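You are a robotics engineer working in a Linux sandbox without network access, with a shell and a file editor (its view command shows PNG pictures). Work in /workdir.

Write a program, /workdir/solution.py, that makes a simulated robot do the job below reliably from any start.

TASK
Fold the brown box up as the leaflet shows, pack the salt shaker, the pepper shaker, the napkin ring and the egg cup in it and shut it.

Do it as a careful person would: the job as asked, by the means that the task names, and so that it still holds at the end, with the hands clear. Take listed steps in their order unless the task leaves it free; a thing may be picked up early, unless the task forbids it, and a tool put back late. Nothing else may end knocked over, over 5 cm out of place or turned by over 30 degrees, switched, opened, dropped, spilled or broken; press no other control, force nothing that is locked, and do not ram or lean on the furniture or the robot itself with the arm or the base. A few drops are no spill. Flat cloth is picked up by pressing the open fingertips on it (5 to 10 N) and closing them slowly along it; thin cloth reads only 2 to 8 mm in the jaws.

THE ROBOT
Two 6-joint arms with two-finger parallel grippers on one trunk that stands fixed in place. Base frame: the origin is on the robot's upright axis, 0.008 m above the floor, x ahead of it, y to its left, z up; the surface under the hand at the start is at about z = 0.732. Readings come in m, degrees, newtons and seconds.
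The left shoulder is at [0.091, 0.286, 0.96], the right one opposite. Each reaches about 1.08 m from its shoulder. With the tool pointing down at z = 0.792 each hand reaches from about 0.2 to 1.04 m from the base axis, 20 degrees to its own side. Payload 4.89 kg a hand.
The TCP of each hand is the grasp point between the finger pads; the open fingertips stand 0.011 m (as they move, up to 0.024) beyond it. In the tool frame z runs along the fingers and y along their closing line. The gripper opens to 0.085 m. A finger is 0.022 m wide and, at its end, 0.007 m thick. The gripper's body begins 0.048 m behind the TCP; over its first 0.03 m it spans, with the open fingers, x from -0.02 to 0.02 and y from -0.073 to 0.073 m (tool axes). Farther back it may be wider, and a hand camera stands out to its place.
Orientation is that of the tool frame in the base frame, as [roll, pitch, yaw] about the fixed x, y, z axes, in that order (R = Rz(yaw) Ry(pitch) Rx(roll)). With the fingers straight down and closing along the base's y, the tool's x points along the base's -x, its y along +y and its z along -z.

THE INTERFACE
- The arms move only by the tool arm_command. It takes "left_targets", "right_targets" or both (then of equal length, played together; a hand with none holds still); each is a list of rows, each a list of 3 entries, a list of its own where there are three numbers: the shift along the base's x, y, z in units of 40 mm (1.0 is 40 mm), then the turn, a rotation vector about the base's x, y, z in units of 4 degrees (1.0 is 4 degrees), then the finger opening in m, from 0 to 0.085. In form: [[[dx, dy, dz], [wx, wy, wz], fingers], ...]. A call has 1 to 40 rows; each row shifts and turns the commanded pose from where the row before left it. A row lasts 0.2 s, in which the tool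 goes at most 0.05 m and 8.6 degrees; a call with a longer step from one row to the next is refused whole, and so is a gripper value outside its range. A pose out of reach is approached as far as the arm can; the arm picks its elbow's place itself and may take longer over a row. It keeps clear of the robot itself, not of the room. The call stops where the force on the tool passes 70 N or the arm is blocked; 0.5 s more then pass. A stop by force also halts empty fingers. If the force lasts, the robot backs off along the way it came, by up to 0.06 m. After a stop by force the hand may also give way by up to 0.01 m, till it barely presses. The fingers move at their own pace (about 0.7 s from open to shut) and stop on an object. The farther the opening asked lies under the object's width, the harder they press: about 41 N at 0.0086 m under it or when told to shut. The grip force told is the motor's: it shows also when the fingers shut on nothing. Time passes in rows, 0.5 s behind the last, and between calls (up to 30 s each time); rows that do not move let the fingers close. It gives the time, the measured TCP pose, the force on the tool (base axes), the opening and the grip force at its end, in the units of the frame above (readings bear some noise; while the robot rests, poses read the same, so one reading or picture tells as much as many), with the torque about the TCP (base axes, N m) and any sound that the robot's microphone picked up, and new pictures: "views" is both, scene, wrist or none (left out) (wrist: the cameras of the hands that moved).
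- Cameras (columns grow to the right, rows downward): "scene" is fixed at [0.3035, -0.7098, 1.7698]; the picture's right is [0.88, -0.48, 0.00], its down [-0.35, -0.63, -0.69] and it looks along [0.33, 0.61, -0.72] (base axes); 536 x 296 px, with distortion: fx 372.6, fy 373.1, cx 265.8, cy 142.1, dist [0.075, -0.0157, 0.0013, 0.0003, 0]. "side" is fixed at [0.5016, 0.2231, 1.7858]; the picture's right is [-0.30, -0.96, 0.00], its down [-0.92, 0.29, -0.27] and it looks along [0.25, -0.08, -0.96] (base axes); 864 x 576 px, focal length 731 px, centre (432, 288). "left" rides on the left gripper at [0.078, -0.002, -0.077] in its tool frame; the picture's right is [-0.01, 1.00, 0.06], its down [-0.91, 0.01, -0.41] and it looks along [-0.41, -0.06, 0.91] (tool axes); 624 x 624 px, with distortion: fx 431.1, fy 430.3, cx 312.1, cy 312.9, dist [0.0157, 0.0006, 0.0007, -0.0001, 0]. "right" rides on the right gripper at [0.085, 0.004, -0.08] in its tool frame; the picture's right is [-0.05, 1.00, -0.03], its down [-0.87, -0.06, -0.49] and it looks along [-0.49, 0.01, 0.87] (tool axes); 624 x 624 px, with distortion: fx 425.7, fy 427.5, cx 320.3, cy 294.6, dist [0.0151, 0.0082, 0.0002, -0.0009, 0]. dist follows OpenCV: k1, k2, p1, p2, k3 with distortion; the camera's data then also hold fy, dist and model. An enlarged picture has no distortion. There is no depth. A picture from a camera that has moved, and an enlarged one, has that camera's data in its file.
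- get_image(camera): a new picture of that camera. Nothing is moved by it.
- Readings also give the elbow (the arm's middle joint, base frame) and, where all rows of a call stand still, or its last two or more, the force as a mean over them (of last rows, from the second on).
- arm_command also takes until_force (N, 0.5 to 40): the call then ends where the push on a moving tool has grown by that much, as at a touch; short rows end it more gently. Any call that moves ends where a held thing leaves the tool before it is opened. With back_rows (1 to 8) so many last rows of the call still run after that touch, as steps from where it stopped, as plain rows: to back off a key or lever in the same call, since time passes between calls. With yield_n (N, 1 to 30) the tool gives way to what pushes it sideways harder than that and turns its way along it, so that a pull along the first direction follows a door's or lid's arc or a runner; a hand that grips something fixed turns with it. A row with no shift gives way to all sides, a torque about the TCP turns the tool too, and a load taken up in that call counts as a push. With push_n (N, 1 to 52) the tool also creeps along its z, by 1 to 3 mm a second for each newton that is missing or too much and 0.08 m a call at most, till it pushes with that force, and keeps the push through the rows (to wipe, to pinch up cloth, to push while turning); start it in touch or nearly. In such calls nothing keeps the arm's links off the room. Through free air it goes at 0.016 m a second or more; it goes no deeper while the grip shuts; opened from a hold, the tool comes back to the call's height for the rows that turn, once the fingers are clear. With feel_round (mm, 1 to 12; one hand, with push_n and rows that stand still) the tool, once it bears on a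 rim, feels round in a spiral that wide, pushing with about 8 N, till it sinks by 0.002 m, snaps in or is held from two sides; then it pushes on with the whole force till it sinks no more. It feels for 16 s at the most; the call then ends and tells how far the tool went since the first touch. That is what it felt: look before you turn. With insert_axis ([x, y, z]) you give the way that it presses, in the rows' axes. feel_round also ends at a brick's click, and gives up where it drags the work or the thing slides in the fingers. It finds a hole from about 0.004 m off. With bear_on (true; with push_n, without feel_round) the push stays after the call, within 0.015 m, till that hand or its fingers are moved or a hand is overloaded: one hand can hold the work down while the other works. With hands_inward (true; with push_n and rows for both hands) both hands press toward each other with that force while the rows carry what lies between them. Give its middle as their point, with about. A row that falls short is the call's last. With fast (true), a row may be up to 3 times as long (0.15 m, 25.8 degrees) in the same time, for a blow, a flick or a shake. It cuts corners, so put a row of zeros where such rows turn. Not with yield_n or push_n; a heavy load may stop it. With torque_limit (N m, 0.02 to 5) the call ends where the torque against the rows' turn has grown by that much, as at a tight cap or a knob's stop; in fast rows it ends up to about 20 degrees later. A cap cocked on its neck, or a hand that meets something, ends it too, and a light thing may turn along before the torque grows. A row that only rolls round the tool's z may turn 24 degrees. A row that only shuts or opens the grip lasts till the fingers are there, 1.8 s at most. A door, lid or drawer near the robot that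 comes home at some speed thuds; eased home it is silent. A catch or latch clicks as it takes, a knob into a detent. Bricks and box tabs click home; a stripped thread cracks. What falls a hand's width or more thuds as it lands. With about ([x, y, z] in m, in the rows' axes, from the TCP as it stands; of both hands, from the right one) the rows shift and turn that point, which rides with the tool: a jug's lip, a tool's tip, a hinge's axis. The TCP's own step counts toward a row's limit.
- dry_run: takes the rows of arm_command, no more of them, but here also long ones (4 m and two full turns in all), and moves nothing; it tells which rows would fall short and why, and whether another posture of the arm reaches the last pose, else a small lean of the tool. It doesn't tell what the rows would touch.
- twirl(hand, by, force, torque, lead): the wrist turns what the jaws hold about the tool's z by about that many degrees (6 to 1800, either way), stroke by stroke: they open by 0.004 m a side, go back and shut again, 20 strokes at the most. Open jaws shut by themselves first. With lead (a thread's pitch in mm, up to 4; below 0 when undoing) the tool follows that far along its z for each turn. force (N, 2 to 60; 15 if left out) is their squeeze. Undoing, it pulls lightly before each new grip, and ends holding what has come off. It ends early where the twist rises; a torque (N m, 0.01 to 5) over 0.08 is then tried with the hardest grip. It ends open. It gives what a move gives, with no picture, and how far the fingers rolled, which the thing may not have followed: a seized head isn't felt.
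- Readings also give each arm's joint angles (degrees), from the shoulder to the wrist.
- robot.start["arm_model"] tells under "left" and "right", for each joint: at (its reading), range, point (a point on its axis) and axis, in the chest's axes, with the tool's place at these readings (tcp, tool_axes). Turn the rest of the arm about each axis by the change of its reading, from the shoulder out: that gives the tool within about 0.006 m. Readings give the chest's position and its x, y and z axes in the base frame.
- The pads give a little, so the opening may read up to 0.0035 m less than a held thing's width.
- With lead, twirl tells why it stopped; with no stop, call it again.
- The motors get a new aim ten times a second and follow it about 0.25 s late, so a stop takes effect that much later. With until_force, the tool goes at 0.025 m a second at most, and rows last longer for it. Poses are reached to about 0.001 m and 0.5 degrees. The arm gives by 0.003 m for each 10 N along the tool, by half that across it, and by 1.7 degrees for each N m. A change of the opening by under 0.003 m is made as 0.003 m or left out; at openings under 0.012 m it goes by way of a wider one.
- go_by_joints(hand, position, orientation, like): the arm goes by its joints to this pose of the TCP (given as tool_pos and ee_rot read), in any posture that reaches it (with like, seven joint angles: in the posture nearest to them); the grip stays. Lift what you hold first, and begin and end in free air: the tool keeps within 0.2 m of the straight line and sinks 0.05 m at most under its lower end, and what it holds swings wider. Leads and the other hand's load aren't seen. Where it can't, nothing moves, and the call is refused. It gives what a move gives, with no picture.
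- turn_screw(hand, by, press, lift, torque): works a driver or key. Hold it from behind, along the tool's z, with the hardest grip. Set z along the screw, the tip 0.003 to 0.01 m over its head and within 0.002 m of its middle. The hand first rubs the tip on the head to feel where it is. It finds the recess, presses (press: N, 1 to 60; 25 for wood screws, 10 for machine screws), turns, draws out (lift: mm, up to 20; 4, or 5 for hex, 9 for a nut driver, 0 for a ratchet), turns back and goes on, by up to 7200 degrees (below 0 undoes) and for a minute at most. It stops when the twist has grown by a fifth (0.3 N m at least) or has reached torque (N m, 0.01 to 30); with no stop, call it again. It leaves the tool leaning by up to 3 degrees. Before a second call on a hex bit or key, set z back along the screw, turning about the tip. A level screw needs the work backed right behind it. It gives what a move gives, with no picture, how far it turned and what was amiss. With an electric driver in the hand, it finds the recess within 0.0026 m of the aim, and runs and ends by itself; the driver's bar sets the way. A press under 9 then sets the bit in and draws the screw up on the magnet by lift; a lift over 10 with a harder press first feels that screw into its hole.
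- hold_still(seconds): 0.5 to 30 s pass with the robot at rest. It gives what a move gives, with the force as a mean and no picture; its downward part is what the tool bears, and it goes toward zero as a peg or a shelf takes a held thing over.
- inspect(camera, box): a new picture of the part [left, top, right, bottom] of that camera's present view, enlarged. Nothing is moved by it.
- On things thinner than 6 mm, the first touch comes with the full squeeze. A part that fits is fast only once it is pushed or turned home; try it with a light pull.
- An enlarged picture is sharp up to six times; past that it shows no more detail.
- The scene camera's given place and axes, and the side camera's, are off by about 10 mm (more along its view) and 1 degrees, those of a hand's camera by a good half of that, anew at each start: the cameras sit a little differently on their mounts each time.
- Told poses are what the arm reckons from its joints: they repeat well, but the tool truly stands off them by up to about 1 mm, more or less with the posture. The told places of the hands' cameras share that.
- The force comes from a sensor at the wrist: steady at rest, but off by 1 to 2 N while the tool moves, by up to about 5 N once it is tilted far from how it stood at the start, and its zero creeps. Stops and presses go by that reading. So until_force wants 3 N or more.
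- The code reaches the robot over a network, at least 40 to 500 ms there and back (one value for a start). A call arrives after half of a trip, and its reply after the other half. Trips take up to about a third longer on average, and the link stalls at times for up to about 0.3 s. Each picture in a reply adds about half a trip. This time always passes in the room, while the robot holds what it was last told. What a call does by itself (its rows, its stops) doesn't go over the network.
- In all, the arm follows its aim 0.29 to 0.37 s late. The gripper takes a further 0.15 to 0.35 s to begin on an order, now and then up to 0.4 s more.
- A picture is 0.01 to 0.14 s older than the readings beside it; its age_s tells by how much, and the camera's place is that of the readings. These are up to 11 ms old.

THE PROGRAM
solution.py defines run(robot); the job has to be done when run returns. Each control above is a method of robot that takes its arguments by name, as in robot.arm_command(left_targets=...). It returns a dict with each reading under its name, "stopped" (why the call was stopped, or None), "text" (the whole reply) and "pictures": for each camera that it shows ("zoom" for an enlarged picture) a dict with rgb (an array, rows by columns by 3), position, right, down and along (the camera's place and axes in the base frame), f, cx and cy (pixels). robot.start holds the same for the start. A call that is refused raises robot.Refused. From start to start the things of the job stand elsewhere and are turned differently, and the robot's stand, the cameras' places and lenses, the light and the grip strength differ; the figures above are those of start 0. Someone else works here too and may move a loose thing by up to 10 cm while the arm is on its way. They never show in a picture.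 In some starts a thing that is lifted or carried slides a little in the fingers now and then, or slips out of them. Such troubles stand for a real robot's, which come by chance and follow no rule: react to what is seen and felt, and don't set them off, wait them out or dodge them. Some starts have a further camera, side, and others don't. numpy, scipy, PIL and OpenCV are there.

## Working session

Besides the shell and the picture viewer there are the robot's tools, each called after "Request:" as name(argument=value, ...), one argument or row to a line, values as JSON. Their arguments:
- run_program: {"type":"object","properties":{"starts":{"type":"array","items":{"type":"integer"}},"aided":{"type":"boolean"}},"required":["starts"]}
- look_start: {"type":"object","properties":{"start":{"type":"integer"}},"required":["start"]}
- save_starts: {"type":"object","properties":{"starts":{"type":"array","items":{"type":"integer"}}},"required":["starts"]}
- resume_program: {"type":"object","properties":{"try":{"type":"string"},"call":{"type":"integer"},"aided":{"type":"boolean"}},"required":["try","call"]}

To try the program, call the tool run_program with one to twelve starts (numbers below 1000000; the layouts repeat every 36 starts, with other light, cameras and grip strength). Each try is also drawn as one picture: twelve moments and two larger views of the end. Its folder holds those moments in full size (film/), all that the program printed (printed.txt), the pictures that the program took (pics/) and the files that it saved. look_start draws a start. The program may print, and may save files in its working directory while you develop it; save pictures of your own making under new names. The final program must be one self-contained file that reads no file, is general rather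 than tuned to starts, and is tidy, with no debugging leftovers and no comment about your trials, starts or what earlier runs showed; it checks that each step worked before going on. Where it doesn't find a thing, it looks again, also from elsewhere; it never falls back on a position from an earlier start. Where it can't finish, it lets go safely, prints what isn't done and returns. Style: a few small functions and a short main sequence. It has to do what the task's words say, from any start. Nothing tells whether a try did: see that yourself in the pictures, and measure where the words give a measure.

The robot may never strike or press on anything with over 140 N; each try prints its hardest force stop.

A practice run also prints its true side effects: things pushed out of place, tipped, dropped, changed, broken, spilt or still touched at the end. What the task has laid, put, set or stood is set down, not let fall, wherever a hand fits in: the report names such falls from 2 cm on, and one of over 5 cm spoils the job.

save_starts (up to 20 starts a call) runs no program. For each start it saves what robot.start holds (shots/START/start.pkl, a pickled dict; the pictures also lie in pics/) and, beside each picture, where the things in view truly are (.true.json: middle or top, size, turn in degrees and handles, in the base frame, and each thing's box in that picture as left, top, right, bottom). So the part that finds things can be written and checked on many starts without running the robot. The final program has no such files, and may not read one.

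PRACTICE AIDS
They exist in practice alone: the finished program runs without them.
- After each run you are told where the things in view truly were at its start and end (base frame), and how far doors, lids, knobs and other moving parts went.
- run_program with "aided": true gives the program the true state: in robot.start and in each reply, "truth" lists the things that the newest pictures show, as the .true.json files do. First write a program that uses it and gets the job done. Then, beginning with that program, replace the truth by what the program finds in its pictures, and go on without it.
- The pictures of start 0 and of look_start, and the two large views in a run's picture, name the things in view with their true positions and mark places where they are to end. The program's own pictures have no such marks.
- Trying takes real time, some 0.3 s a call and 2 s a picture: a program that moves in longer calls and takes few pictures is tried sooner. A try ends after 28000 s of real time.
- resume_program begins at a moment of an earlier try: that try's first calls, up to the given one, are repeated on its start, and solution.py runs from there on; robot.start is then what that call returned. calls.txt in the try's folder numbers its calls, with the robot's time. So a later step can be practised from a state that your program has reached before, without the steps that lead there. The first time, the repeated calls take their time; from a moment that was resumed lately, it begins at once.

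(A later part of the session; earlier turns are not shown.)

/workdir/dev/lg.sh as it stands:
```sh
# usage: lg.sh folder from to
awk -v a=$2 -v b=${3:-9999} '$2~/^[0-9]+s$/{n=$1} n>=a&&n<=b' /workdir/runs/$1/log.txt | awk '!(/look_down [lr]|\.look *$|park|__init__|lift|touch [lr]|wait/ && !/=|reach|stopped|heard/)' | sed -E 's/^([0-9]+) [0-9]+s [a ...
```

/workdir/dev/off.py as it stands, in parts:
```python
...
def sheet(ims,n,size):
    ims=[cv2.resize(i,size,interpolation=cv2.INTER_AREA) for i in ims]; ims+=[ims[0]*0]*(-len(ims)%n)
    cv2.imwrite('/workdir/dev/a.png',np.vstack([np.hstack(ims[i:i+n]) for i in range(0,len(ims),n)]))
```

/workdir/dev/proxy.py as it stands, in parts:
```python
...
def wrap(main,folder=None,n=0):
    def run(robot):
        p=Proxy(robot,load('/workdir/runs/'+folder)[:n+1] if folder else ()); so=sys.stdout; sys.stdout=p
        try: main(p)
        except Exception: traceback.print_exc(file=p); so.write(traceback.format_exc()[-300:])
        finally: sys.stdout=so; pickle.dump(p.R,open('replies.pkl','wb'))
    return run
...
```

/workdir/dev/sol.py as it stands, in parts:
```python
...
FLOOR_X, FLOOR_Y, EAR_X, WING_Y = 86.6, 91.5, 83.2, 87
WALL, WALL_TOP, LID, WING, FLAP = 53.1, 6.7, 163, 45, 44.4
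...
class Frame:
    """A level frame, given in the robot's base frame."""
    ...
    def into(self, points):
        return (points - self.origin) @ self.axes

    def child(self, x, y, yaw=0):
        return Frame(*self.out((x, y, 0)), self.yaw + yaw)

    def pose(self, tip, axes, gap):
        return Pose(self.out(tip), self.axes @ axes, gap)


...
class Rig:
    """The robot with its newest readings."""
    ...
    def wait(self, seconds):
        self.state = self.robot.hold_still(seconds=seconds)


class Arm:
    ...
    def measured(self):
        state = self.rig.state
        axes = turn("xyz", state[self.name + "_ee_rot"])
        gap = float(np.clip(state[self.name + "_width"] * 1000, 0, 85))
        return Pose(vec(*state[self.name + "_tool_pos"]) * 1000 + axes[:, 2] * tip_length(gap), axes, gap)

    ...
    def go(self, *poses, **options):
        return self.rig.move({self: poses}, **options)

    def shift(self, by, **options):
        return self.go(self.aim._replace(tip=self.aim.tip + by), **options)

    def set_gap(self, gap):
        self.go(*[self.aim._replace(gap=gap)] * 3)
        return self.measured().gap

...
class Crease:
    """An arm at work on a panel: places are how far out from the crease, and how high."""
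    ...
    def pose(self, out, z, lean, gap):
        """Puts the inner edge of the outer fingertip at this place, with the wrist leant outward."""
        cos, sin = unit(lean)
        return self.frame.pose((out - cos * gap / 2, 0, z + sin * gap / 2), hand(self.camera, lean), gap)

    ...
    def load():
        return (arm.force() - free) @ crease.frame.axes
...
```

```bash
cd /workdir; for s in 10 0 143; do echo == $s; n=$(grep -n "roll_front_wall" runs/039_start$s/log.txt | head -1 | cut -d: -f2 | cut -d' ' -f1); sh dev/lg.sh 039_start$s $((n-1)) | grep -v "^  "; done
```

```text
== 10
126 prise l 748,10,830.0 w45 F-1,0,0 
127 prise l 747,10,744.8 w45 F0,0,0 
128 prise l 748,9,739.6 w46 F1,0,2 
129 prise l 749,9,739.1 w46 F0,-1,4 
130 prise l 747,10,739.5 w45 F0,0,0 
131 prise l 738,10,739.5 w46 F1,0,1 
132 prise l 736,10,739.6 w46 F1,1,1 
133 prise l 734,10,739.5 w46 F4,1,1 
134 prise l 733,10,739.7 w47 F9,0,0 
edge 0.4135216616519557 0.4331543134058169
135 prise l 702,11,789.8 w47 F8,2,7 iw=18 wt=46 
136 prise l 736,10,764.1 w45 F0,0,0 iw=4 wt=18 
137 roll_front_wall l 771,10,775.3 w0 F0,0,0 
138 roll_front_wall l 771,9,739.7 w0 F0,1,0 
139 roll_front_wall l 651,11,816.5 w40 F2,1,0 iw=10 wt=37 fw=85 rfe=89 lfe=89 
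140 roll_front_wall l 637,11,795.0 w41 F0,1,5 wt=66 iw=20 rfe=92 lfe=91 
141 roll_front_wall l 639,11,760.3 w20 F-13,2,9 wt=96 iw=64 fw=89 rfe=90 ls=90 rs=90 
142 set_gap l 639,11,760.3 w20 F-11,1,9 
143 lift r 510,-47,799.0 w0 F1,1,-1 brown=563,-4,738,89,0 
144 lock_tabs r 640,-69,820.4 w0 F1,1,0 iw=66 
145 set_gap l 642,10,760.5 w19 F-4,0,10 wt=92 iw=70 
146 lock_tabs r 639,-66,799.7 w0 F1,1,0 
pinch 18.700000000000003
147 lock_tabs r 639,-66,797.0 w0 F0,0,0 
148 lock_tabs r 638,-66,794.8 w0 F-1,1,2 wt=90 iw=72 
149 lock_tabs r 638,-66,793.5 w0 F-3,1,8 
150 lock_tabs r 638,-66,792.6 w0 F-5,1,11 
151 lock_tabs r 638,-67,789.6 w0 F-7,0,10 brown=565,-5,738,90,0 
152 lock_tabs r 638,-66,789.5 w0 F-11,-2,16 
153 lock_tabs r 638,-66,789.4 w0 F-10,-2,23 
154 lock_tabs r 638,-66,789.3 w0 F-12,-3,30 
155 lock_tabs r 638,-66,789.3 w0 F-14,-3,36 
156 lock_tabs r 639,-66,789.2 w0 F-16,-4,43 
157 lift r 640,-66,835.8 w0 F1,1,0 iw=74 
158 set_gap l 644,10,760.5 w18 F1,-1,8 wt=88 
159 lock_tabs r 640,-65,799.0 w0 F1,0,1 
pinch 18.5
160 lock_tabs r 640,-65,796.9 w0 F1,1,0 iw=76 
161 lock_tabs r 640,-66,794.5 w0 F1,1,2 
162 lock_tabs r 640,-66,793.0 w0 F-2,0,6 
163 lock_tabs r 638,-66,789.6 w0 F-4,0,6 
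164 lock_tabs r 638,-65,789.6 w0 F-7,1,13 
165 lock_tabs r 639,-66,789.5 w0 F-9,1,20 
166 lock_tabs r 639,-66,789.5 w0 F-10,0,26 
167 lock_tabs r 639,-66,789.5 w0 F-12,0,33 
168 lock_tabs r 639,-65,789.4 w0 F-14,0,39 
169 lock_tabs r 639,-65,789.3 w0 F-14,-1,45 
170 lift r 640,-66,835.2 w0 F0,1,0 wt=86 iw=78 
171 set_gap l 644,10,760.6 w17 F2,-2,8 wt=84 iw=81 
172 lock_tabs r 640,-66,800.2 w0 F1,0,0 
pinch 17.2
173 lock_tabs r 640,-66,797.3 w0 F0,1,1 
174 lock_tabs r 640,-66,795.2 w0 F-1,1,2 
175 lock_tabs r 640,-66,794.3 w0 F-4,2,9 iw=83 
176 lock_tabs r 640,-66,792.7 w0 F-6,0,12 
177 lock_tabs r 639,-66,790.0 w0 F-9,-1,13 
178 lock_tabs r 639,-66,790.0 w0 F-8,-2,19 
179 lock_tabs r 639,-66,789.9 w0 F-10,-3,26 
180 lock_tabs r 639,-66,789.9 w0 F-12,-3,32 
181 lock_tabs r 640,-66,789.8 w0 F-14,-3,39 
182 lock_tabs r 640,-66,789.8 w0 F-16,-4,45 
183 lift r 641,-66,835.6 w0 F0,1,0 wt=82 iw=85 
184 set_gap l 644,11,760.7 w17 F2,-1,8 
185 lock_tabs r 640,-66,799.7 w0 F1,1,0 
pinch 16.9
186 lock_tabs r 640,-66,797.0 w0 F1,0,0 
187 lock_tabs r 640,-66,795.0 w0 F1,0,3 
188 lock_tabs r 640,-66,793.7 w0 F-2,1,6 
189 lock_tabs r 638,-66,790.2 w0 F-6,-1,8 
190 lock_tabs r 638,-66,790.1 w0 F-6,-2,12 iw=87 
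191 lock_tabs r 638,-66,790.1 w0 F-8,-2,19 
192 lock_tabs r 638,-66,790.0 w0 F-10,-2,25 
193 lock_tabs r 639,-66,790.0 w0 F-11,-3,32 
194 lock_tabs r 639,-66,789.9 w0 F-13,-3,39 
195 lock_tabs r 639,-66,790.0 w0 F-14,-1,45 
196 lift r 640,-66,835.6 w0 F1,0,0 wt=80 
Traceback (most recent call last):
sol.Failed: the tabs do not click into their slots

Stopped: the tabs do not click into their slots. Not done: folding the sides and the front wall, folding the back wall and the lid, packing, shutting the box.
197 386s give_up l 644,11,760.5 w16 F0,-1,1 wt=78 iw=90 touch
198 set_gap l 644,11,761.3 w29 F-1,-1,2 brown=569,-5,738,90,0 iw=72 fw=87 
199 391s give_up l 643,11,871.7 w29 F-1,0,0 brown=562,-4,738,93,0 lfe=87 iw=52 wt=55 fw=51 rfe=86 
200 set_gap r 640,-66,835.2 w12 F0,0,0 
201 395s give_up r 640,-67,946.0 w12 F1,1,0 
== 0
128 prise l 754,7,825.9 w45 F0,0,0 
129 prise l 753,6,740.8 w45 F0,0,0 
130 prise l 753,6,736.5 w45 F0,0,4 
131 prise l 752,6,736.6 w45 F0,0,2 
132 prise l 743,6,736.7 w45 F1,0,2 
133 prise l 741,7,736.6 w45 F0,0,1 
134 prise l 740,7,736.6 w46 F6,-1,0 
edge 0.5293194843228761 1.310256834117237
135 prise l 708,9,787.1 w46 F8,0,8 iw=21 wt=44 
136 prise l 740,6,760.4 w45 F0,0,0 iw=5 wt=17 
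137 roll_front_wall l 777,5,771.3 w0 F0,0,-1 
138 roll_front_wall l 777,4,736.4 w0 F0,0,0 
139 roll_front_wall l 657,11,813.2 w40 F2,0,0 iw=12 wt=34 fw=86 rfe=89 lfe=89 
140 roll_front_wall l 643,11,790.8 w41 F-1,0,5 wt=64 iw=22 rfe=92 lfe=93 
141 roll_front_wall l 644,11,755.8 w20 F3,0,1 wt=96 iw=64 fw=89 rfe=90 ls=90 lfe=90 rs=90 stopped in row 15 (left hand): the held thing left the tool; the commanded pose is now the measured 
142 roll_front_wall l 644,11,755.8 w20 F-8,1,10 
143 set_gap l 644,11,755.8 w20 F-8,1,12 iw=66 
144 lift r 515,-42,795.1 w0 F0,1,1 wt=94 
145 lock_tabs r 644,-68,817.2 w0 F0,0,1 iw=69 
146 set_gap l 647,11,756.2 w18 F-5,0,12 wt=86 iw=79 
147 lock_tabs r 643,-65,796.0 w0 F0,0,1 
pinch 17.8
148 lock_tabs r 643,-65,793.4 w0 F0,0,1 iw=81 
149 lock_tabs r 644,-66,791.7 w0 F0,1,3 wt=84 
150 lock_tabs r 644,-66,791.4 w0 F-1,1,10 
151 lock_tabs r 644,-66,791.3 w0 F-3,0,16 
152 lock_tabs r 644,-66,791.2 w0 F-5,0,24 iw=83 
153 lock_tabs r 644,-66,791.2 w0 F-7,0,30 
154 lock_tabs r 644,-66,790.9 w0 F-9,-1,36 
155 lock_tabs r 644,-66,790.8 w0 F-10,-1,43 
156 lock_tabs r 644,-66,790.6 w0 F-12,-1,50 
157 lift r 643,-65,832.1 w0 F0,0,1 wt=82 iw=85 
158 set_gap l 648,11,756.2 w17 F-2,0,12 
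159 lock_tabs r 644,-66,796.1 w0 F0,1,1 
pinch 16.299999999999997
160 lock_tabs r 644,-65,793.7 w0 F0,0,1 wt=80 iw=87 
161 lock_tabs r 644,-65,791.5 w0 F-1,0,3 
162 lock_tabs r 644,-65,790.6 w0 F-2,1,9 
163 lock_tabs r 644,-65,790.4 w0 F-3,1,14 iw=89 
164 lock_tabs r 644,-65,790.3 w0 F-4,0,21 
165 lock_tabs r 642,-65,790.3 w0 F-14,0,31 
166 lock_tabs r 642,-65,790.2 w0 F-15,0,36 
167 lock_tabs r 642,-65,790.0 w0 F-14,-2,42 
168 lock_tabs r 643,-65,789.9 w0 F-16,-2,49 
169 lift r 644,-66,832.1 w0 F0,0,0 brown=567,1,733,88,0 wt=78 iw=91 
170 set_gap l 648,12,756.1 w14 F-1,0,11 wt=74 iw=97 
171 lock_tabs r 644,-65,796.1 w0 F0,0,1 
pinch 14.4
172 lock_tabs r 644,-65,793.6 w0 F0,0,1 
173 lock_tabs r 644,-65,792.3 w0 F-1,0,6 
174 lock_tabs r 644,-65,792.2 w0 F-2,0,11 
175 lock_tabs r 644,-65,792.1 w0 F-4,0,18 iw=99 
176 lock_tabs r 644,-65,792.0 w0 F-6,0,25 
177 lock_tabs r 644,-65,792.0 w0 F-8,-1,31 
178 lock_tabs r 644,-65,791.9 w0 F-10,-1,38 
179 lock_tabs r 644,-65,791.8 w0 F-11,-1,44 
180 lock_tabs r 644,-65,791.6 w0 F-13,-2,51 
181 lift r 643,-65,831.9 w0 F0,0,1 wt=72 
182 set_gap l 649,12,755.8 w9 F-2,2,11 brown=564,2,734,88,0 wt=70 iw=110 
183 lock_tabs r 644,-65,796.0 w0 F0,1,1 
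pinch 9.2
184 lock_tabs r 644,-65,793.3 w0 F0,1,2 
185 lock_tabs r 644,-66,792.8 w0 F-1,1,6 
186 lock_tabs r 645,-66,792.5 w0 F-2,1,11 wt=72 iw=108 
187 lock_tabs r 645,-66,791.9 w0 F-4,0,18 
188 lock_tabs r 645,-66,791.7 w0 F-4,-1,24 wt=74 iw=106 
189 lock_tabs r 645,-66,791.6 w0 F-6,-1,31 
190 lock_tabs r 645,-66,791.5 w0 F-7,-2,36 wt=76 
191 lock_tabs r 645,-66,791.4 w0 F-8,-2,42 iw=104 
192 lock_tabs r 645,-66,791.3 w0 F-10,-2,49 
Traceback (most recent call last):
sol.Failed: the tabs do not click into their slots

Stopped: the tabs do not click into their slots. Not done: folding the sides and the front wall, folding the back wall and the lid, packing, shutting the box.
194 set_gap l 648,12,751.0 w21 F0,0,0 iw=102 
195 392s give_up l 648,12,861.5 w21 F-1,0,0 
196 set_gap r 644,-66,832.5 w12 F0,0,1 
197 397s give_up r 644,-66,942.7 w12 F0,0,1 
== 143
127 prise l 744,11,822.6 w46 F0,0,1 
128 prise l 745,12,738.0 w46 F0,0,1 
129 prise l 745,11,733.4 w46 F-1,1,4 
130 prise l 744,12,733.6 w46 F1,0,3 
131 prise l 734,12,733.6 w46 F1,1,2 
132 prise l 732,11,733.5 w46 F1,0,2 
133 prise l 731,11,733.7 w47 F6,0,1 
edge 0.05089541281984111 0.7387762780383027
134 prise l 699,12,783.6 w48 F7,0,8 iw=24 wt=40 
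135 prise l 731,11,756.5 w46 F0,0,1 iw=6 wt=15 
136 roll_front_wall l 767,11,768.1 w0 F-1,0,1 
137 roll_front_wall l 768,11,732.7 w0 F-1,0,1 
138 roll_front_wall l 647,11,809.9 w40 F1,0,1 iw=14 wt=31 fw=87 rfe=89 lfe=89 
139 roll_front_wall l 634,11,788.0 w40 F-1,0,8 wt=61 iw=24 rfe=94 lfe=94 
140 roll_front_wall l 635,11,754.5 w20 F-12,2,11 wt=95 iw=65 fw=89 rfe=90 ls=90 lfe=90 rs=90 
141 set_gap l 635,11,754.5 w20 F-11,2,11 
142 lift r 508,-49,792.9 w0 F0,0,0 brown=559,-3,732,90,0 
143 lock_tabs r 637,-68,814.2 w0 F1,1,0 iw=67 
144 set_gap l 638,10,754.2 w19 F-4,0,10 wt=93 iw=69 
145 lock_tabs r 637,-66,793.3 w0 F1,1,0 
pinch 19.400000000000002
146 lock_tabs r 638,-65,790.9 w0 F1,1,0 
147 lock_tabs r 637,-66,788.6 w0 F1,1,2 
148 lock_tabs r 637,-66,787.5 w0 F-1,1,7 
149 lock_tabs r 637,-66,787.2 w0 F-2,1,13 
150 lock_tabs r 637,-66,786.9 w0 F-3,0,20 
151 lock_tabs r 637,-65,786.9 w0 F-4,0,25 
152 lock_tabs r 637,-65,786.8 w0 F-6,0,32 
153 lock_tabs r 637,-65,786.7 w0 F-8,-1,38 
154 lock_tabs r 637,-65,786.6 w0 F-10,0,45 
155 lock_tabs r 637,-65,786.5 w0 F-11,-1,52 
157 set_gap l 639,11,754.4 w19 F-3,0,10 
158 lock_tabs r 639,-65,793.6 w0 F1,0,0 wt=91 iw=71 
pinch 18.599999999999998
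159 lock_tabs r 638,-65,790.9 w0 F1,0,0 
160 lock_tabs r 638,-66,788.8 w0 F1,0,2 
161 lock_tabs r 638,-66,787.7 w0 F-1,0,8 
162 lock_tabs r 638,-65,787.5 w0 F-4,1,14 
163 lock_tabs r 638,-65,787.2 w0 F-6,1,20 
164 lock_tabs r 638,-65,787.1 w0 F-5,0,25 
165 lock_tabs r 638,-65,787.0 w0 F-6,-1,32 
166 lock_tabs r 638,-65,786.9 w0 F-8,-1,38 
167 lock_tabs r 638,-65,786.8 w0 F-10,-1,45 
169 set_gap l 639,11,754.5 w18 F-3,-1,12 wt=88 iw=75 
170 lock_tabs r 637,-66,794.2 w0 F1,0,0 
pinch 17.9
171 lock_tabs r 638,-66,791.3 w0 F0,1,0 
172 lock_tabs r 638,-66,789.1 w0 F1,1,2 
173 lock_tabs r 638,-66,787.9 w0 F0,0,8 
174 lock_tabs r 638,-66,787.5 w0 F-1,0,13 
175 lock_tabs r 638,-66,787.2 w0 F-3,0,20 
176 lock_tabs r 638,-66,787.2 w0 F-4,0,25 
177 lock_tabs r 638,-66,787.1 w0 F-6,0,32 
178 lock_tabs r 636,-66,782.6 w0 F0,0,5 brown=562,-5,732,91,0 wt=86 iw=78 stopped in row 2 (right hand): the force on the tool passed its limit at 91 N (the readings are from after the 
ile "/workdir/dev/sol.py", line 858, in fold_tray
sol.Failed: a hand ran into something

Stopped: a hand ran into something. Not done: folding the sides and the front wall, folding the back wall and the lid, packing, shutting the box.
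179 set_gap l 641,11,754.3 w30 F-1,0,2 iw=65 
180 341s give_up l 641,11,864.0 w30 F0,0,0 brown=563,-14,732,105,0 iw=52 wt=66 fw=77 
181 set_gap r 637,-67,781.9 w12 F0,0,2 brown=570,-14,732,105,0 
182 345s give_up r 636,-66,892.5 w12 F1,1,0 iw=45 wt=54 fw=50 rfe=86 lfe=86 ls=88 rs=88 
```

```bash
cd /workdir; for s in 9 13 23 31 126 109 110; do echo == $s; n=$(grep -n "roll_front_wall" runs/039_start$s/log.txt | grep -v prise | head -1 | cut -d: -f2 | cut -d' ' -f1); sh dev/lg.sh 039_start$s $((n+2)) $((n+22)) | grep -v "^  " | grep "roll_\|set_gap\|heard"; done; cd dev; python - <<'E'
import pickle
for s in (9,10,0,13,23,31,126,109,143,110):
    R=pickle.load(open(f'../runs/039_start{s}/replies.pkl','rb'))
    print(s,[ (round(r[2]['left_width']*1000),round(r[2]['left_gripper_force'])) for r in R if r[0]=='arm_command' and 'set_gap' in r[3]][:4], max(r[2].get('right_gripper_force',0) for r in R))
E
ls ../runs/039_start10/film
```

```text
== 9
139 roll_front_wall l 626,21,826.2 w40 F1,-1,0 iw=27 wt=18 fw=88 rfe=89 lfe=89 
140 roll_front_wall l 611,21,803.7 w41 F-1,0,6 wt=42 iw=48 fw=90 rfe=92 lfe=93 
141 roll_front_wall l 610,20,777.4 w37 F-5,1,8 brown=536,4,748,89,0 wt=45 iw=106 rfe=89 ls=86 lfe=89 stopped in row 15 (left hand): the held thing left the tool; the commanded pose is now th
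142 roll_front_wall l 619,20,765.5 w10 F5,-3,1 iw=122 wt=57 ls=88 rs=88 
143 set_gap l 618,20,763.6 w11 F3,-1,0 wt=54 stopped in row 1 (left hand): the held thing left the tool; the commanded pose is now the measured one 
144 set_gap l 618,21,763.5 w9 F6,1,-6 wt=59 
147 set_gap l 617,20,766.8 w9 F0,0,0 
154 lock_tabs r 616,-57,806.3 w0 F-4,1,31 iw=100 wt=80 heard: click, click 
159 set_gap l 617,20,767.1 w40 F0,0,0 brown=534,3,748,90,0 
== 13
148 roll_front_wall l 668,-18,812.5 w40 F1,0,0 iw=33 wt=15 fw=86 rfe=89 lfe=89 
149 roll_front_wall l 655,-17,789.6 w40 F-1,0,4 wt=24 iw=68 fw=89 
150 roll_front_wall l 655,-17,761.0 w22 F-17,4,19 brown=577,-26,734,85,0 wt=38 iw=115 ls=86 rs=86 
151 set_gap l 661,-18,755.6 w10 F2,-3,7 wt=55 iw=123 fw=91 
154 set_gap l 661,-17,753.6 w9 F0,1,3 
161 lock_tabs r 651,-94,790.7 w0 F-9,-1,27 brown=576,-27,736,86,1 wt=80 iw=100 bw=-2 heard: click, click 
167 set_gap l 660,-17,752.5 w40 F0,0,0 wt=85 
== 23
139 roll_front_wall l 660,9,828.9 w40 F3,0,0 brown=568,1,751,87,0 iw=27 wt=20 fw=87 rfe=89 lfe=89 
140 roll_front_wall l 647,10,806.2 w40 F0,0,5 wt=45 iw=46 rfe=91 lfe=91 
141 roll_front_wall l 644,9,781.3 w39 F-4,3,7 brown=570,0,751,86,0 wt=40 iw=103 fw=89 rfe=89 ls=85 lfe=89 rs=85 stopped in row 15 (left hand): the held thing left the tool; the commanded pos
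142 roll_front_wall l 651,9,769.8 w15 F-3,-1,9 wt=56 iw=114 ls=87 rs=87 
143 set_gap l 654,9,766.8 w9 F3,-3,3 iw=120 wt=59 
146 set_gap l 652,10,765.2 w9 F0,0,0 
154 lock_tabs r 646,-66,808.8 w0 F-9,0,37 iw=100 wt=80 heard: click, click 
158 set_gap l 653,10,764.8 w40 F0,0,0 
== 31
150 roll_front_wall l 656,10,825.5 w40 F1,0,1 iw=27 wt=20 fw=87 rfe=89 lfe=89 
151 roll_front_wall l 642,11,803.1 w41 F-1,1,5 wt=44 iw=46 rfe=91 
152 roll_front_wall l 641,10,780.1 w28 F0,2,13 wt=40 iw=108 fw=89 rs=85 stopped in row 15 (left hand): the held thing left the tool; the commanded pose is now the measured one 
153 roll_front_wall l 647,10,765.3 w14 F1,-1,8 iw=116 wt=55 ls=87 rs=87 
154 set_gap l 649,10,762.7 w10 F7,-2,3 iw=121 wt=58 
157 set_gap l 647,11,762.5 w9 F-2,0,4 brown=562,4,748,85,0 
167 lock_tabs r 639,-65,805.3 w0 F-12,-2,49 brown=563,4,750,85,1 iw=100 wt=80 heard: click, click 
== 126
140 roll_front_wall l 664,-24,820.7 w40 F1,0,0 iw=30 wt=17 fw=87 rfe=89 lfe=89 
141 roll_front_wall l 651,-24,798.0 w40 F0,1,5 wt=30 iw=62 fw=90 rfe=91 lfe=91 
142 roll_front_wall l 650,-25,771.3 w55 F-20,3,17 iw=106 rfe=89 lfe=89 rs=84 
143 set_gap l 656,-25,770.8 w15 F-5,2,20 wt=50 iw=115 ls=87 rs=87 
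146 set_gap l 658,-25,766.2 w9 F0,1,12 
152 lock_tabs r 650,-101,799.5 w0 F-9,-1,23 wt=80 iw=100 ls=89 rs=89 heard: click, click 
159 set_gap l 655,-24,760.4 w40 F0,0,0 
== 109
148 roll_front_wall l 644,-16,815.6 w40 F2,-1,1 iw=29 wt=17 fw=88 rfe=89 lfe=89 
149 roll_front_wall l 631,-14,793.0 w41 F0,1,5 wt=30 iw=60 fw=90 rfe=93 lfe=93 
150 roll_front_wall l 631,-15,774.4 w27 F-20,5,48 wt=32 iw=108 rfe=89 ls=84 lfe=89 rs=84 
151 set_gap l 635,-16,772.5 w19 F-13,5,36 wt=38 iw=112 
154 set_gap l 637,-15,756.4 w9 F2,0,3 brown=553,-19,737,82,0 
164 lock_tabs r 625,-91,794.7 w0 F-10,1,49 heard: click, click 
168 set_gap l 637,-15,756.1 w40 F0,0,0 
== 110
138 roll_front_wall l 659,30,827.3 w40 F0,2,1 iw=31 wt=16 fw=88 rfe=89 lfe=89 
139 roll_front_wall l 645,30,804.4 w41 F-2,1,6 wt=27 iw=65 fw=90 rfe=92 lfe=92 
140 roll_front_wall l 645,30,786.8 w22 F-21,6,42 wt=33 iw=110 rfe=89 lfe=89 
141 set_gap l 647,30,782.8 w17 F-15,6,33 wt=44 iw=114 ls=86 rs=86 
144 set_gap l 652,30,768.1 w10 F1,0,3 iw=121 
152 lock_tabs r 650,-47,807.3 w0 F-8,-2,37 wt=80 iw=100 heard: click, click 
156 set_gap l 651,30,767.6 w40 F0,0,0 
9 [(11, 14), (9, 17), (9, 6), (40, 0)] 21.0
10 [(20, 26), (19, 24), (18, 23), (17, 20)] 20.7
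0 [(20, 41), (18, 33), (17, 29), (14, 22)] 33.1
13 [(10, 22), (9, 40), (40, 0), (3, 40)] 36.9
23 [(9, 14), (9, 9), (40, 0), (3, 16)] 17.6
31 [(10, 12), (9, 12), (40, 0), (3, 20)] 19.9
126 [(15, 20), (9, 11), (40, 0), (3, 16)] 17.6
109 [(19, 27), (9, 15), (40, 0), (3, 32)] 30.2
143 [(20, 23), (19, 22), (19, 22), (18, 20)] 20.1
110 [(17, 23), (10, 8), (40, 0), (3, 30)] 29.5
00_0s.png
01_22s.png
02_48s.png
03_65s.png
04_92s.png
05_113s.png
06_149s.png
07_178s.png
08_229s.png
09_274s.png
10_345s.png
11_395s.png
```

```bash
cd /workdir; cat > dev/t15.py <<'E'
import pickle,glob,sys
for f in sys.argv[1:]:
    try: R=pickle.load(open(f+'/replies.pkl','rb'))
    except Exception: continue
    o=[];last=None
    for r in R:
        if 'roll_front_wall' in r[3] or 'lock_tabs' in r[3]:
            a=tuple(round(r[4]['brown box '+k]['now']) if 'brown box '+k in r[4] else -1 for k in('wall top','inner wall'))
            if a!=last and (last is None or abs(a[0]-last[0])+abs(a[1]-last[1])>8): o.append('%d/%d'%a); last=a
            if 'click' in r[2]['text']: o.append('CLICK%.0f'%r[2]['right_force'][2])
    print(f[5:].replace('start',''),*o[1:])
E
python dev/t15.py runs/03[3-9]*
```

```text
033_6
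034_21 23/44 6/17 22/40 26/72 35/112 45/114 55/120 66/110
034_6 19/48 5/20 19/46 21/81 31/115 42/118 54/121 61/116 70/109 81/100 CLICK27 87/93
034_9
035_21
036_0 20/48 5/20
036_10 21/46 6/19 18/38 24/71 37/113 47/122 56/121 62/118 78/102 CLICK31
036_12 22/45 6/19 19/39 24/73 30/113 45/119 58/120 77/103 CLICK36
036_13 21/47 6/20 20/46 22/80 26/110 44/118 57/121 64/116 80/100 CLICK29
036_23 20/46 5/18 19/43 21/80 32/115 40/117 47/122 57/121 63/117 78/102 CLICK35
036_28 21/46 6/19 18/39 23/76 33/116 42/119 57/122 71/109 76/104 CLICK48
036_31 24/44 7/18 22/40 27/73 36/112 46/121 54/122 60/119 76/104 81/100 CLICK27 87/93
036_9 24/42 7/17 20/36 28/63 33/110 42/114 50/120 59/121 80/100 CLICK35
037_0 20/48 5/20 9/25 13/32 16/38 5/20
038_0 20/48 5/20 12/32 15/38 20/48 16/39 23/69 29/112 44/116 59/121 69/111 80/100 CLICK29
039_0 44/21 17/5 34/12 64/22 96/64 86/79 82/85 78/91 74/97 70/110 75/105
039_10 46/18 18/4 37/10 66/20 96/64 92/70 88/75 84/81 81/87
039_109 23/43 6/16 17/29 30/60 32/108 38/112 49/116 59/121 64/116 80/100 CLICK49
039_110 22/44 6/18 16/31 27/65 33/110 44/114 59/121 74/106 80/100 CLICK37
039_126 24/43 7/17 17/30 30/62 31/106 50/115 60/120 67/112 80/100 CLICK23 85/95
039_13 21/46 6/19 15/33 24/68 38/115 55/123 60/119 78/102 CLICK27 85/96
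039_143 40/24 15/6 31/14 61/24 95/65 91/71 86/78
039_23 26/40 8/15 20/27 45/46 40/103 56/114 59/120 75/105 80/100 CLICK37
039_31 27/39 8/15 20/27 44/46 40/108 55/116 60/120 65/115 77/104 CLICK49
039_9 25/40 7/15 18/27 42/48 45/106 57/122 69/111 80/100 CLICK31
```

```bash
cd /workdir
cat > solution.py <<'E'
import sys; sys.path.insert(0,'/workdir/dev')
from sol import *
from proxy import wrap
def main(robot):
    rig=Rig(robot); a=rig.left
    a.aim=a.aim._replace(gap=4)
    a.set_gap(0)
    for i in range(5):
        a.shift((1.5,0,4),step=2)
    rig.wait(3); rig.wait(3)
    if a.measured().gap>11:
        a.set_gap(34); a.shift((-3,0,-24),step=4); a.set_gap(0)
        for i in range(5):
            a.shift((1,0,4),step=2)
        rig.wait(3); rig.wait(3)
run=wrap(main)
E
```

```text
(no output)
```

Request:
resume_program(
  try="039_start143",
  call=141,
  aided=true,
)

```text
start 143: the program ran to its end; ended at 307 s after 8 calls; force stops 0; side effects: order box is still touched; order box front is still touched; order box inner is still touched; picture: runs/040_start143/film.png
truly, at the start (base frame, m): brown box middle [0.601, 0.023, 0.732], turned 139.0 degrees; salt shaker middle [0.781, 0.382, 0.75], turned -145.0 degrees; brown box inside top [0.6, 0.021, 0.733], turned 139.0 degrees; pepper shaker middle [0.79, 0.159, 0.75], turned -132.0 degrees; napkin ring middle [0.82, 0.29, 0.745], turned -78.0 degrees; egg cup middle [0.684, 0.357, 0.749], turned -57.0 degrees; brown box back wall middle [0.527, -0.063, 0.732], turned to -0.0 degrees (shut 90.0, open 0.0); brown box left back ear middle [0.617, -0.14, 0.732], turned to 0.0 degrees (shut 90.0, open 0.0); brown box left side middle [0.691, -0.055, 0.732], turned to 0.0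 degrees (shut 90.0, open 0.0); brown box lid middle [0.456, -0.144, 0.732], turned to 0.0 degrees (shut 90.0, open 0.0); brown box right back ear middle [0.439, 0.015, 0.732], turned to 0.0 degrees (shut 90.0, open 0.0); brown box left lid wing middle [0.535, -0.218, 0.732], turned to 0.0 degrees (shut 90.0, open 0.0); brown box right side middle [0.512, 0.1, 0.732], turned to 0.0 degrees (shut 90.0, open 0.0); brown box right front ear middle [0.586, 0.185, 0.732], turned to -0.0 degrees (shut 90.0, open 0.0); brown box right lid wing middle [0.373, -0.076, 0.732], turned to 0.0 degrees (shut 90.0, open 0.0); brown box front wall middle [0.676, 0.108, 0.732], turned to -0.0 degrees (shut 90.0, open 0.0)
truly, at the end (base frame, m): brown box middle [0.56, -0.003, 0.734], turned 89.0 degrees; salt shaker middle [0.781, 0.382, 0.75], turned -145.0 degrees; brown box inside top [0.558, -0.003, 0.735], turned 89.0 degrees; pepper shaker middle [0.79, 0.159, 0.75], turned -132.0 degrees; napkin ring middle [0.82, 0.29, 0.745], turned -78.0 degrees; egg cup middle [0.684, 0.357, 0.749], turned -57.0 degrees; brown box wall top middle [0.641, -0.004, 0.79], turned to 68.5 degrees (shut 90.0, open 0.0); brown box inner wall middle [0.639, -0.004, 0.765], turned to 111.4 degrees (shut 90.0, open 0.0); brown box front wall middle [0.645, -0.004, 0.763], turned to 90.0 degrees (shut 90.0, open 0.0); brown box right front ear middle [0.643, 0.058, 0.763], turned to 89.6 degrees (shut 90.0, open 0.0); brown box left side middle [0.558, -0.094, 0.761], turned to 90.2 degrees (shut 90.0, open 0.0); brown box left back ear middle [0.446, -0.101, 0.757], turned to -16.5 degrees (shut 90.0, open 0.0); brown box left front ear middle [0.642, -0.066, 0.762], turned to 89.6 degrees (shut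 90.0, open 0.0); brown box back wall middle [0.446, -0.002, 0.732], turned to 1.5 degrees (shut 90.0, open 0.0); brown box right side middle [0.56, 0.089, 0.761], turned to 90.2 degrees (shut 90.0, open 0.0); brown box right back ear middle [0.449, 0.098, 0.758], turned to -15.8 degrees (shut 90.0, open 0.0)
truly, parts that move: brown box back wall turns from 90 (shut) to 0 (open) degrees: -0 at the start, -0 to 1.5 on the way, 1.5 at the end; brown box left back ear turns from 90 (shut) to 0 (open) degrees: 0 at the start, -34.4 to 0 on the way, -16.5 at the end; brown box left side turns from 90 (shut) to 0 (open) degrees: 0 at the start, 0 to 148.3 on the way, 90.2 at the end; brown box lid turns from 90 (shut) to 0 (open) degrees: 0 at the start, 0 to 0 on the way, -0 at the end; brown box right back ear turns from 90 (shut) to 0 (open) degrees: 0 at the start, -33.3 to 0 on the way, -15.8 at the end; brown box left lid wing turns from 90 (shut) to 0 (open) degrees: 0 at the start, 0 to 0 on the way, 0 at the end; brown box right side turns from 90 (shut) to 0 (open) degrees: 0 at the start, 0 to 148 on the way, 90.2 at the end; brown box right front ear turns from 90 (shut) to 0 (open) degrees: -0 at the start, -33.3 to 142.9 on the way, 89.6 at the end
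```

```bash
cd /workdir; cat $(ls -d runs/* | tail -1)/log.txt | cut -c1-200
```

```text
0 291s  brown=556,-3,732,90,0 salt=781,382,750,-145,0 pepper=790,159,750,-132,0 napkin=820,290,745,-78,0 egg=684,357,749,-57,0 wt=95 iw=66 fw=89 rfe=90 ls=90 lfe=90 lbe=-16 rs=90 rbe=-16 
1 292s set_gap l 636,11,754.3 w20 F-10,1,13 
2 294s  l 636,10,754.2 w19 F-12,2,5 wt=93 iw=68 
3 295s  l 636,10,754.3 w19 F-11,-2,-4 
4 296s  l 639,10,755.5 w16 F-9,-4,-10 brown=558,-3,732,90,0 wt=82 iw=85 
5 299s  l 641,11,758.5 w10 F-5,-3,-12 wt=70 iw=110 
6 300s  l 642,10,760.5 w10 F-9,-4,-14 brown=559,-3,734,89,1 
7 304s wait l 642,10,761.1 w10 F-8,-4,-14 r 513,-49,737.5 w0 F6,2,37 bw=2 
8 307s wait l 643,10,761.2 w10 F-7,-3,-14 r 514,-48,737.7 w0 F6,2,38 wt=68 
```

```bash
cd /workdir
cat > solution.py <<'E'
import sys; sys.path.insert(0,'/workdir/dev')
from sol import *
from proxy import wrap
def main(robot):
    rig=Rig(robot); a=rig.left
    T=robot.T; b=T['brown box']
    box=Frame(b['centre'][0]*1000,b['centre'][1]*1000,b['foot_top_z'][0]*1000,b['yaw']-90)
    crease=Crease(a,box.child(FLOOR_X,15),WALL)
    a.go(crease.pose(2,40,5,40),step=4)
    for z,gap in ((36,40),(32, 40), (29,39),(26, 38), (22, 34), (21, 28), (20, 22), (20, 16), (20, 13)):
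        a.go(crease.pose(2,z,0,gap),step=4)
        print({k[10:]:(box.into(np.array(t['centre'])*1000),t.get('now')) for k,t in robot.T.items() if k[10:] in('wall top','inner wall','left front ear')})
        if gap in(38,22):
            robot.get_image(camera='left'); robot.get_image(camera='right')
run=wrap(main)
E
```

```text
(no output)
```

Request:
resume_program(
  try="039_start109",
  call=149,
  aided=true,
)

```text
start 109: the program ran to its end; ended at 315 s after 16 calls; force stops 0; side effects: order box is still touched; order box front is still touched; order box inner is still touched; picture: runs/041_start109/film.png
truly, at the start (base frame, m): brown box middle [0.673, 0.01, 0.736], turned 130.0 degrees; salt shaker middle [0.765, 0.23, 0.754], turned 123.0 degrees; brown box inside top [0.671, 0.009, 0.738], turned 130.0 degrees; pepper shaker middle [0.846, 0.255, 0.754], turned -15.0 degrees; napkin ring middle [0.725, 0.351, 0.749], turned -90.0 degrees; egg cup middle [0.679, 0.278, 0.754], turned -44.0 degrees; brown box lid middle [0.502, -0.131, 0.736], turned to 0.0 degrees (shut 90.0, open 0.0); brown box back wall middle [0.586, -0.062, 0.736], turned to -0.0 degrees (shut 90.0, open 0.0); brown box left lid wing middle [0.569, -0.216, 0.736], turned to 0.0 degrees (shut 90.0, open 0.0); brown box left back ear middle [0.662, -0.152, 0.736], turned to 0.0 degrees (shut 90.0, open 0.0); brown box right lid wing middle [0.431, -0.05, 0.736], turned to 0.0 degrees (shut 90.0, open 0.0); brown box lid flap middle [0.423, -0.197, 0.736], turned to 0.0 degrees (shut 90.0, open 0.0); brown box right back ear middle [0.511, 0.029, 0.736], turned to 0.0 degrees (shut 90.0, open 0.0); brown box left side middle [0.748, -0.081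, 0.736], turned to 0.0 degrees (shut 90.0, open 0.0); brown box right side middle [0.597, 0.101, 0.736], turned to 0.0 degrees (shut 90.0, open 0.0); brown box front wall middle [0.76, 0.083, 0.736], turned to -0.0 degrees (shut 90.0, open 0.0)
truly, at the end (base frame, m): brown box middle [0.552, -0.019, 0.736], turned 82.0 degrees; salt shaker middle [0.765, 0.23, 0.754], turned 123.0 degrees; brown box inside top [0.55, -0.018, 0.738], turned 82.0 degrees; pepper shaker middle [0.846, 0.255, 0.754], turned -15.0 degrees; napkin ring middle [0.725, 0.351, 0.749], turned -90.0 degrees; egg cup middle [0.679, 0.278, 0.754], turned -44.0 degrees; brown box inner wall middle [0.629, -0.029, 0.768], turned to 121.9 degrees (shut 90.0, open 0.0); brown box wall top middle [0.635, -0.03, 0.792], turned to 49.4 degrees (shut 90.0, open 0.0); brown box front wall middle [0.638, -0.03, 0.763], turned to 90.4 degrees (shut 90.0, open 0.0); brown box right front ear middle [0.643, 0.033, 0.764], turned to 89.9 degrees (shut 90.0, open 0.0); brown box left side middle [0.54, -0.111, 0.763], turned to 87.4 degrees (shut 90.0, open 0.0); brown box left back ear middle [0.428, -0.103, 0.763], turned to -14.9 degrees (shut 90.0, open 0.0); brown box left front ear middle [0.626, -0.092, 0.764], turned to 89.9 degrees (shut 90.0, open 0.0); brown box back wall middle [0.44, -0.004, 0.737], turned to 0.0 degrees (shut 90.0, open 0.0); brown box right side middle [0.564, 0.073, 0.763], turned to 87.4 degrees (shut 90.0, open 0.0); brown box right back ear middle [0.454, 0.095, 0.763], turned to -13.4 degrees (shut 90.0, open 0.0)
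truly, parts that move: brown box lid turns from 90 (shut) to 0 (open) degrees: 0 at the start, 0 to 0 on the way, -0 at the end; brown box back wall turns from 90 (shut) to 0 (open) degrees: -0 at the start, -0 to -0 on the way, 0 at the end; brown box left lid wing turns from 90 (shut) to 0 (open) degrees: 0 at the start, 0 to 0 on the way, 0 at the end; brown box left back ear turns from 90 (shut) to 0 (open) degrees: 0 at the start, -31.8 to 0 on the way, -14.9 at the end; brown box right lid wing turns from 90 (shut) to 0 (open) degrees: 0 at the start, 0 to 0 on the way, 0 at the end; brown box lid flap turns from 90 (shut) to 0 (open) degrees: 0 at the start, 0 to 0 on the way, 0 at the end; brown box right back ear turns from 90 (shut) to 0 (open) degrees: 0 at the start, -28.8 to 0 on the way, -13.4 at the end; brown box left side turns from 90 (shut) to 0 (open) degrees: 0 at the start, 0 to 147.7 on the way, 87.4 at the end
```

```bash
cd /workdir; d=$(ls -d runs/* | tail -1); cat $d/log.txt | sed 's/array//g' | cut -c1-200; cd dev; python - <<E
from off import *
sheet([cv2.imread(f) for f in sorted(glob.glob('../$d/pics/*.png'))[-4:]],2,(560,560))
E
```

```text
0 297s  brown=552,-19,736,83,0 salt=765,230,754,123,0 pepper=846,255,754,-15,0 napkin=725,351,749,-90,0 egg=679,278,754,-44,0 wt=30 iw=60 fw=90 ls=82 rfe=93 lbe=-15 lfe=93 rs=82 rbe=-13 
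1 300s  l 623,-13,777.9 w41 F1,1,9 wt=32 iw=89 rfe=91 lfe=91 
2 301s  l 624,-13,777.7 w40 F0,0,3 wt=30 iw=93 stopped in row 2 (left hand): the held thing left the tool; the commanded pose is now the measured one 
3 302s  l 623,-13,771.5 w40 F-0,-0,3 iw=96 fw=88 rfe=89 lfe=89 
{'wall top': (([85.7, -0.6, 58. ]), 30.9), 'inner wall': (([63.5, -0.3, 45. ]), 96.2), 'left front ear': (([ 82.6, -65.4,  31. ]), 89.3)}
4 303s  l 622,-13,768.2 w40 F-1,1,5 iw=99 ls=84 rs=84 
{'wall top': (([85.7, -0.6, 58. ]), 30.9), 'inner wall': (([63.5, -0.3, 44. ]), 99.1), 'left front ear': (([ 82.6, -65.4,  31. ]), 89.4)}
5 304s  l 623,-13,765.7 w40 F-1,1,6 iw=102 
{'wall top': (([85.7, -0.6, 58. ]), 31.0), 'inner wall': (([64.5, -0.1, 43. ]), 101.7), 'left front ear': (([ 82.6, -65.4,  31. ]), 89.4)}
6 305s  l 623,-13,761.8 w38 F-1,0,6 iw=105 wt=32 
{'wall top': (([85.7, -0.6, 58. ]), 32.1), 'inner wall': (([65.5, -0. , 41. ]), 105.4), 'left front ear': (([ 82.6, -65.4,  31. ]), 89.4)}
7 0s  
8 0s  
9 307s  l 625,-13,758.0 w33 F-2,0,5 iw=110 wt=34 
{'wall top': (([85.7, -0.6, 57. ]), 33.8), 'inner wall': (([67.6, -0.8, 39. ]), 110.5), 'left front ear': (([ 82.6, -65.4,  30. ]), 89.5)}
10 310s  l 627,-13,755.8 w29 F-2,0,1 iw=115 fw=90 ls=86 rs=86 stopped in row 1 (left hand): the held thing left the tool; the commanded pose is now the measured one 
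11 310s  l 627,-13,755.5 w28 F-3,0,2 
{'wall top': (([84.7, -0.7, 57. ]), 35.4), 'inner wall': (([70.6, -0.4, 37. ]), 115.7), 'left front ear': (([ 82.5, -64.4,  30. ]), 89.5)}
12 312s  l 630,-14,753.9 w22 F-3,0,1 iw=122 wt=37 
{'wall top': (([84.7, -0.7, 57. ]), 37.1), 'inner wall': (([72.6, -0.2, 35. ]), 121.8), 'left front ear': (([ 82.5, -64.4,  30. ]), 89.7)}
13 0s  
14 0s  
15 314s  l 633,-14,754.1 w17 F-4,0,0 wt=44 
{'wall top': (([83.7, -0.8, 57. ]), 44.5), 'inner wall': (([75.7, -0.8, 34. ]), 122.1), 'left front ear': (([ 82.5, -64.4,  29. ]), 89.8)}
16 315s  l 635,-14,754.2 w14 F-4,0,-0 wt=49 
{'wall top': (([83.7, -0.8, 57. ]), 49.4), 'inner wall': (([77.6, -0.5, 33. ]), 121.9), 'left front ear': (([ 82.3, -63.4,  29. ]), 89.9)}
```

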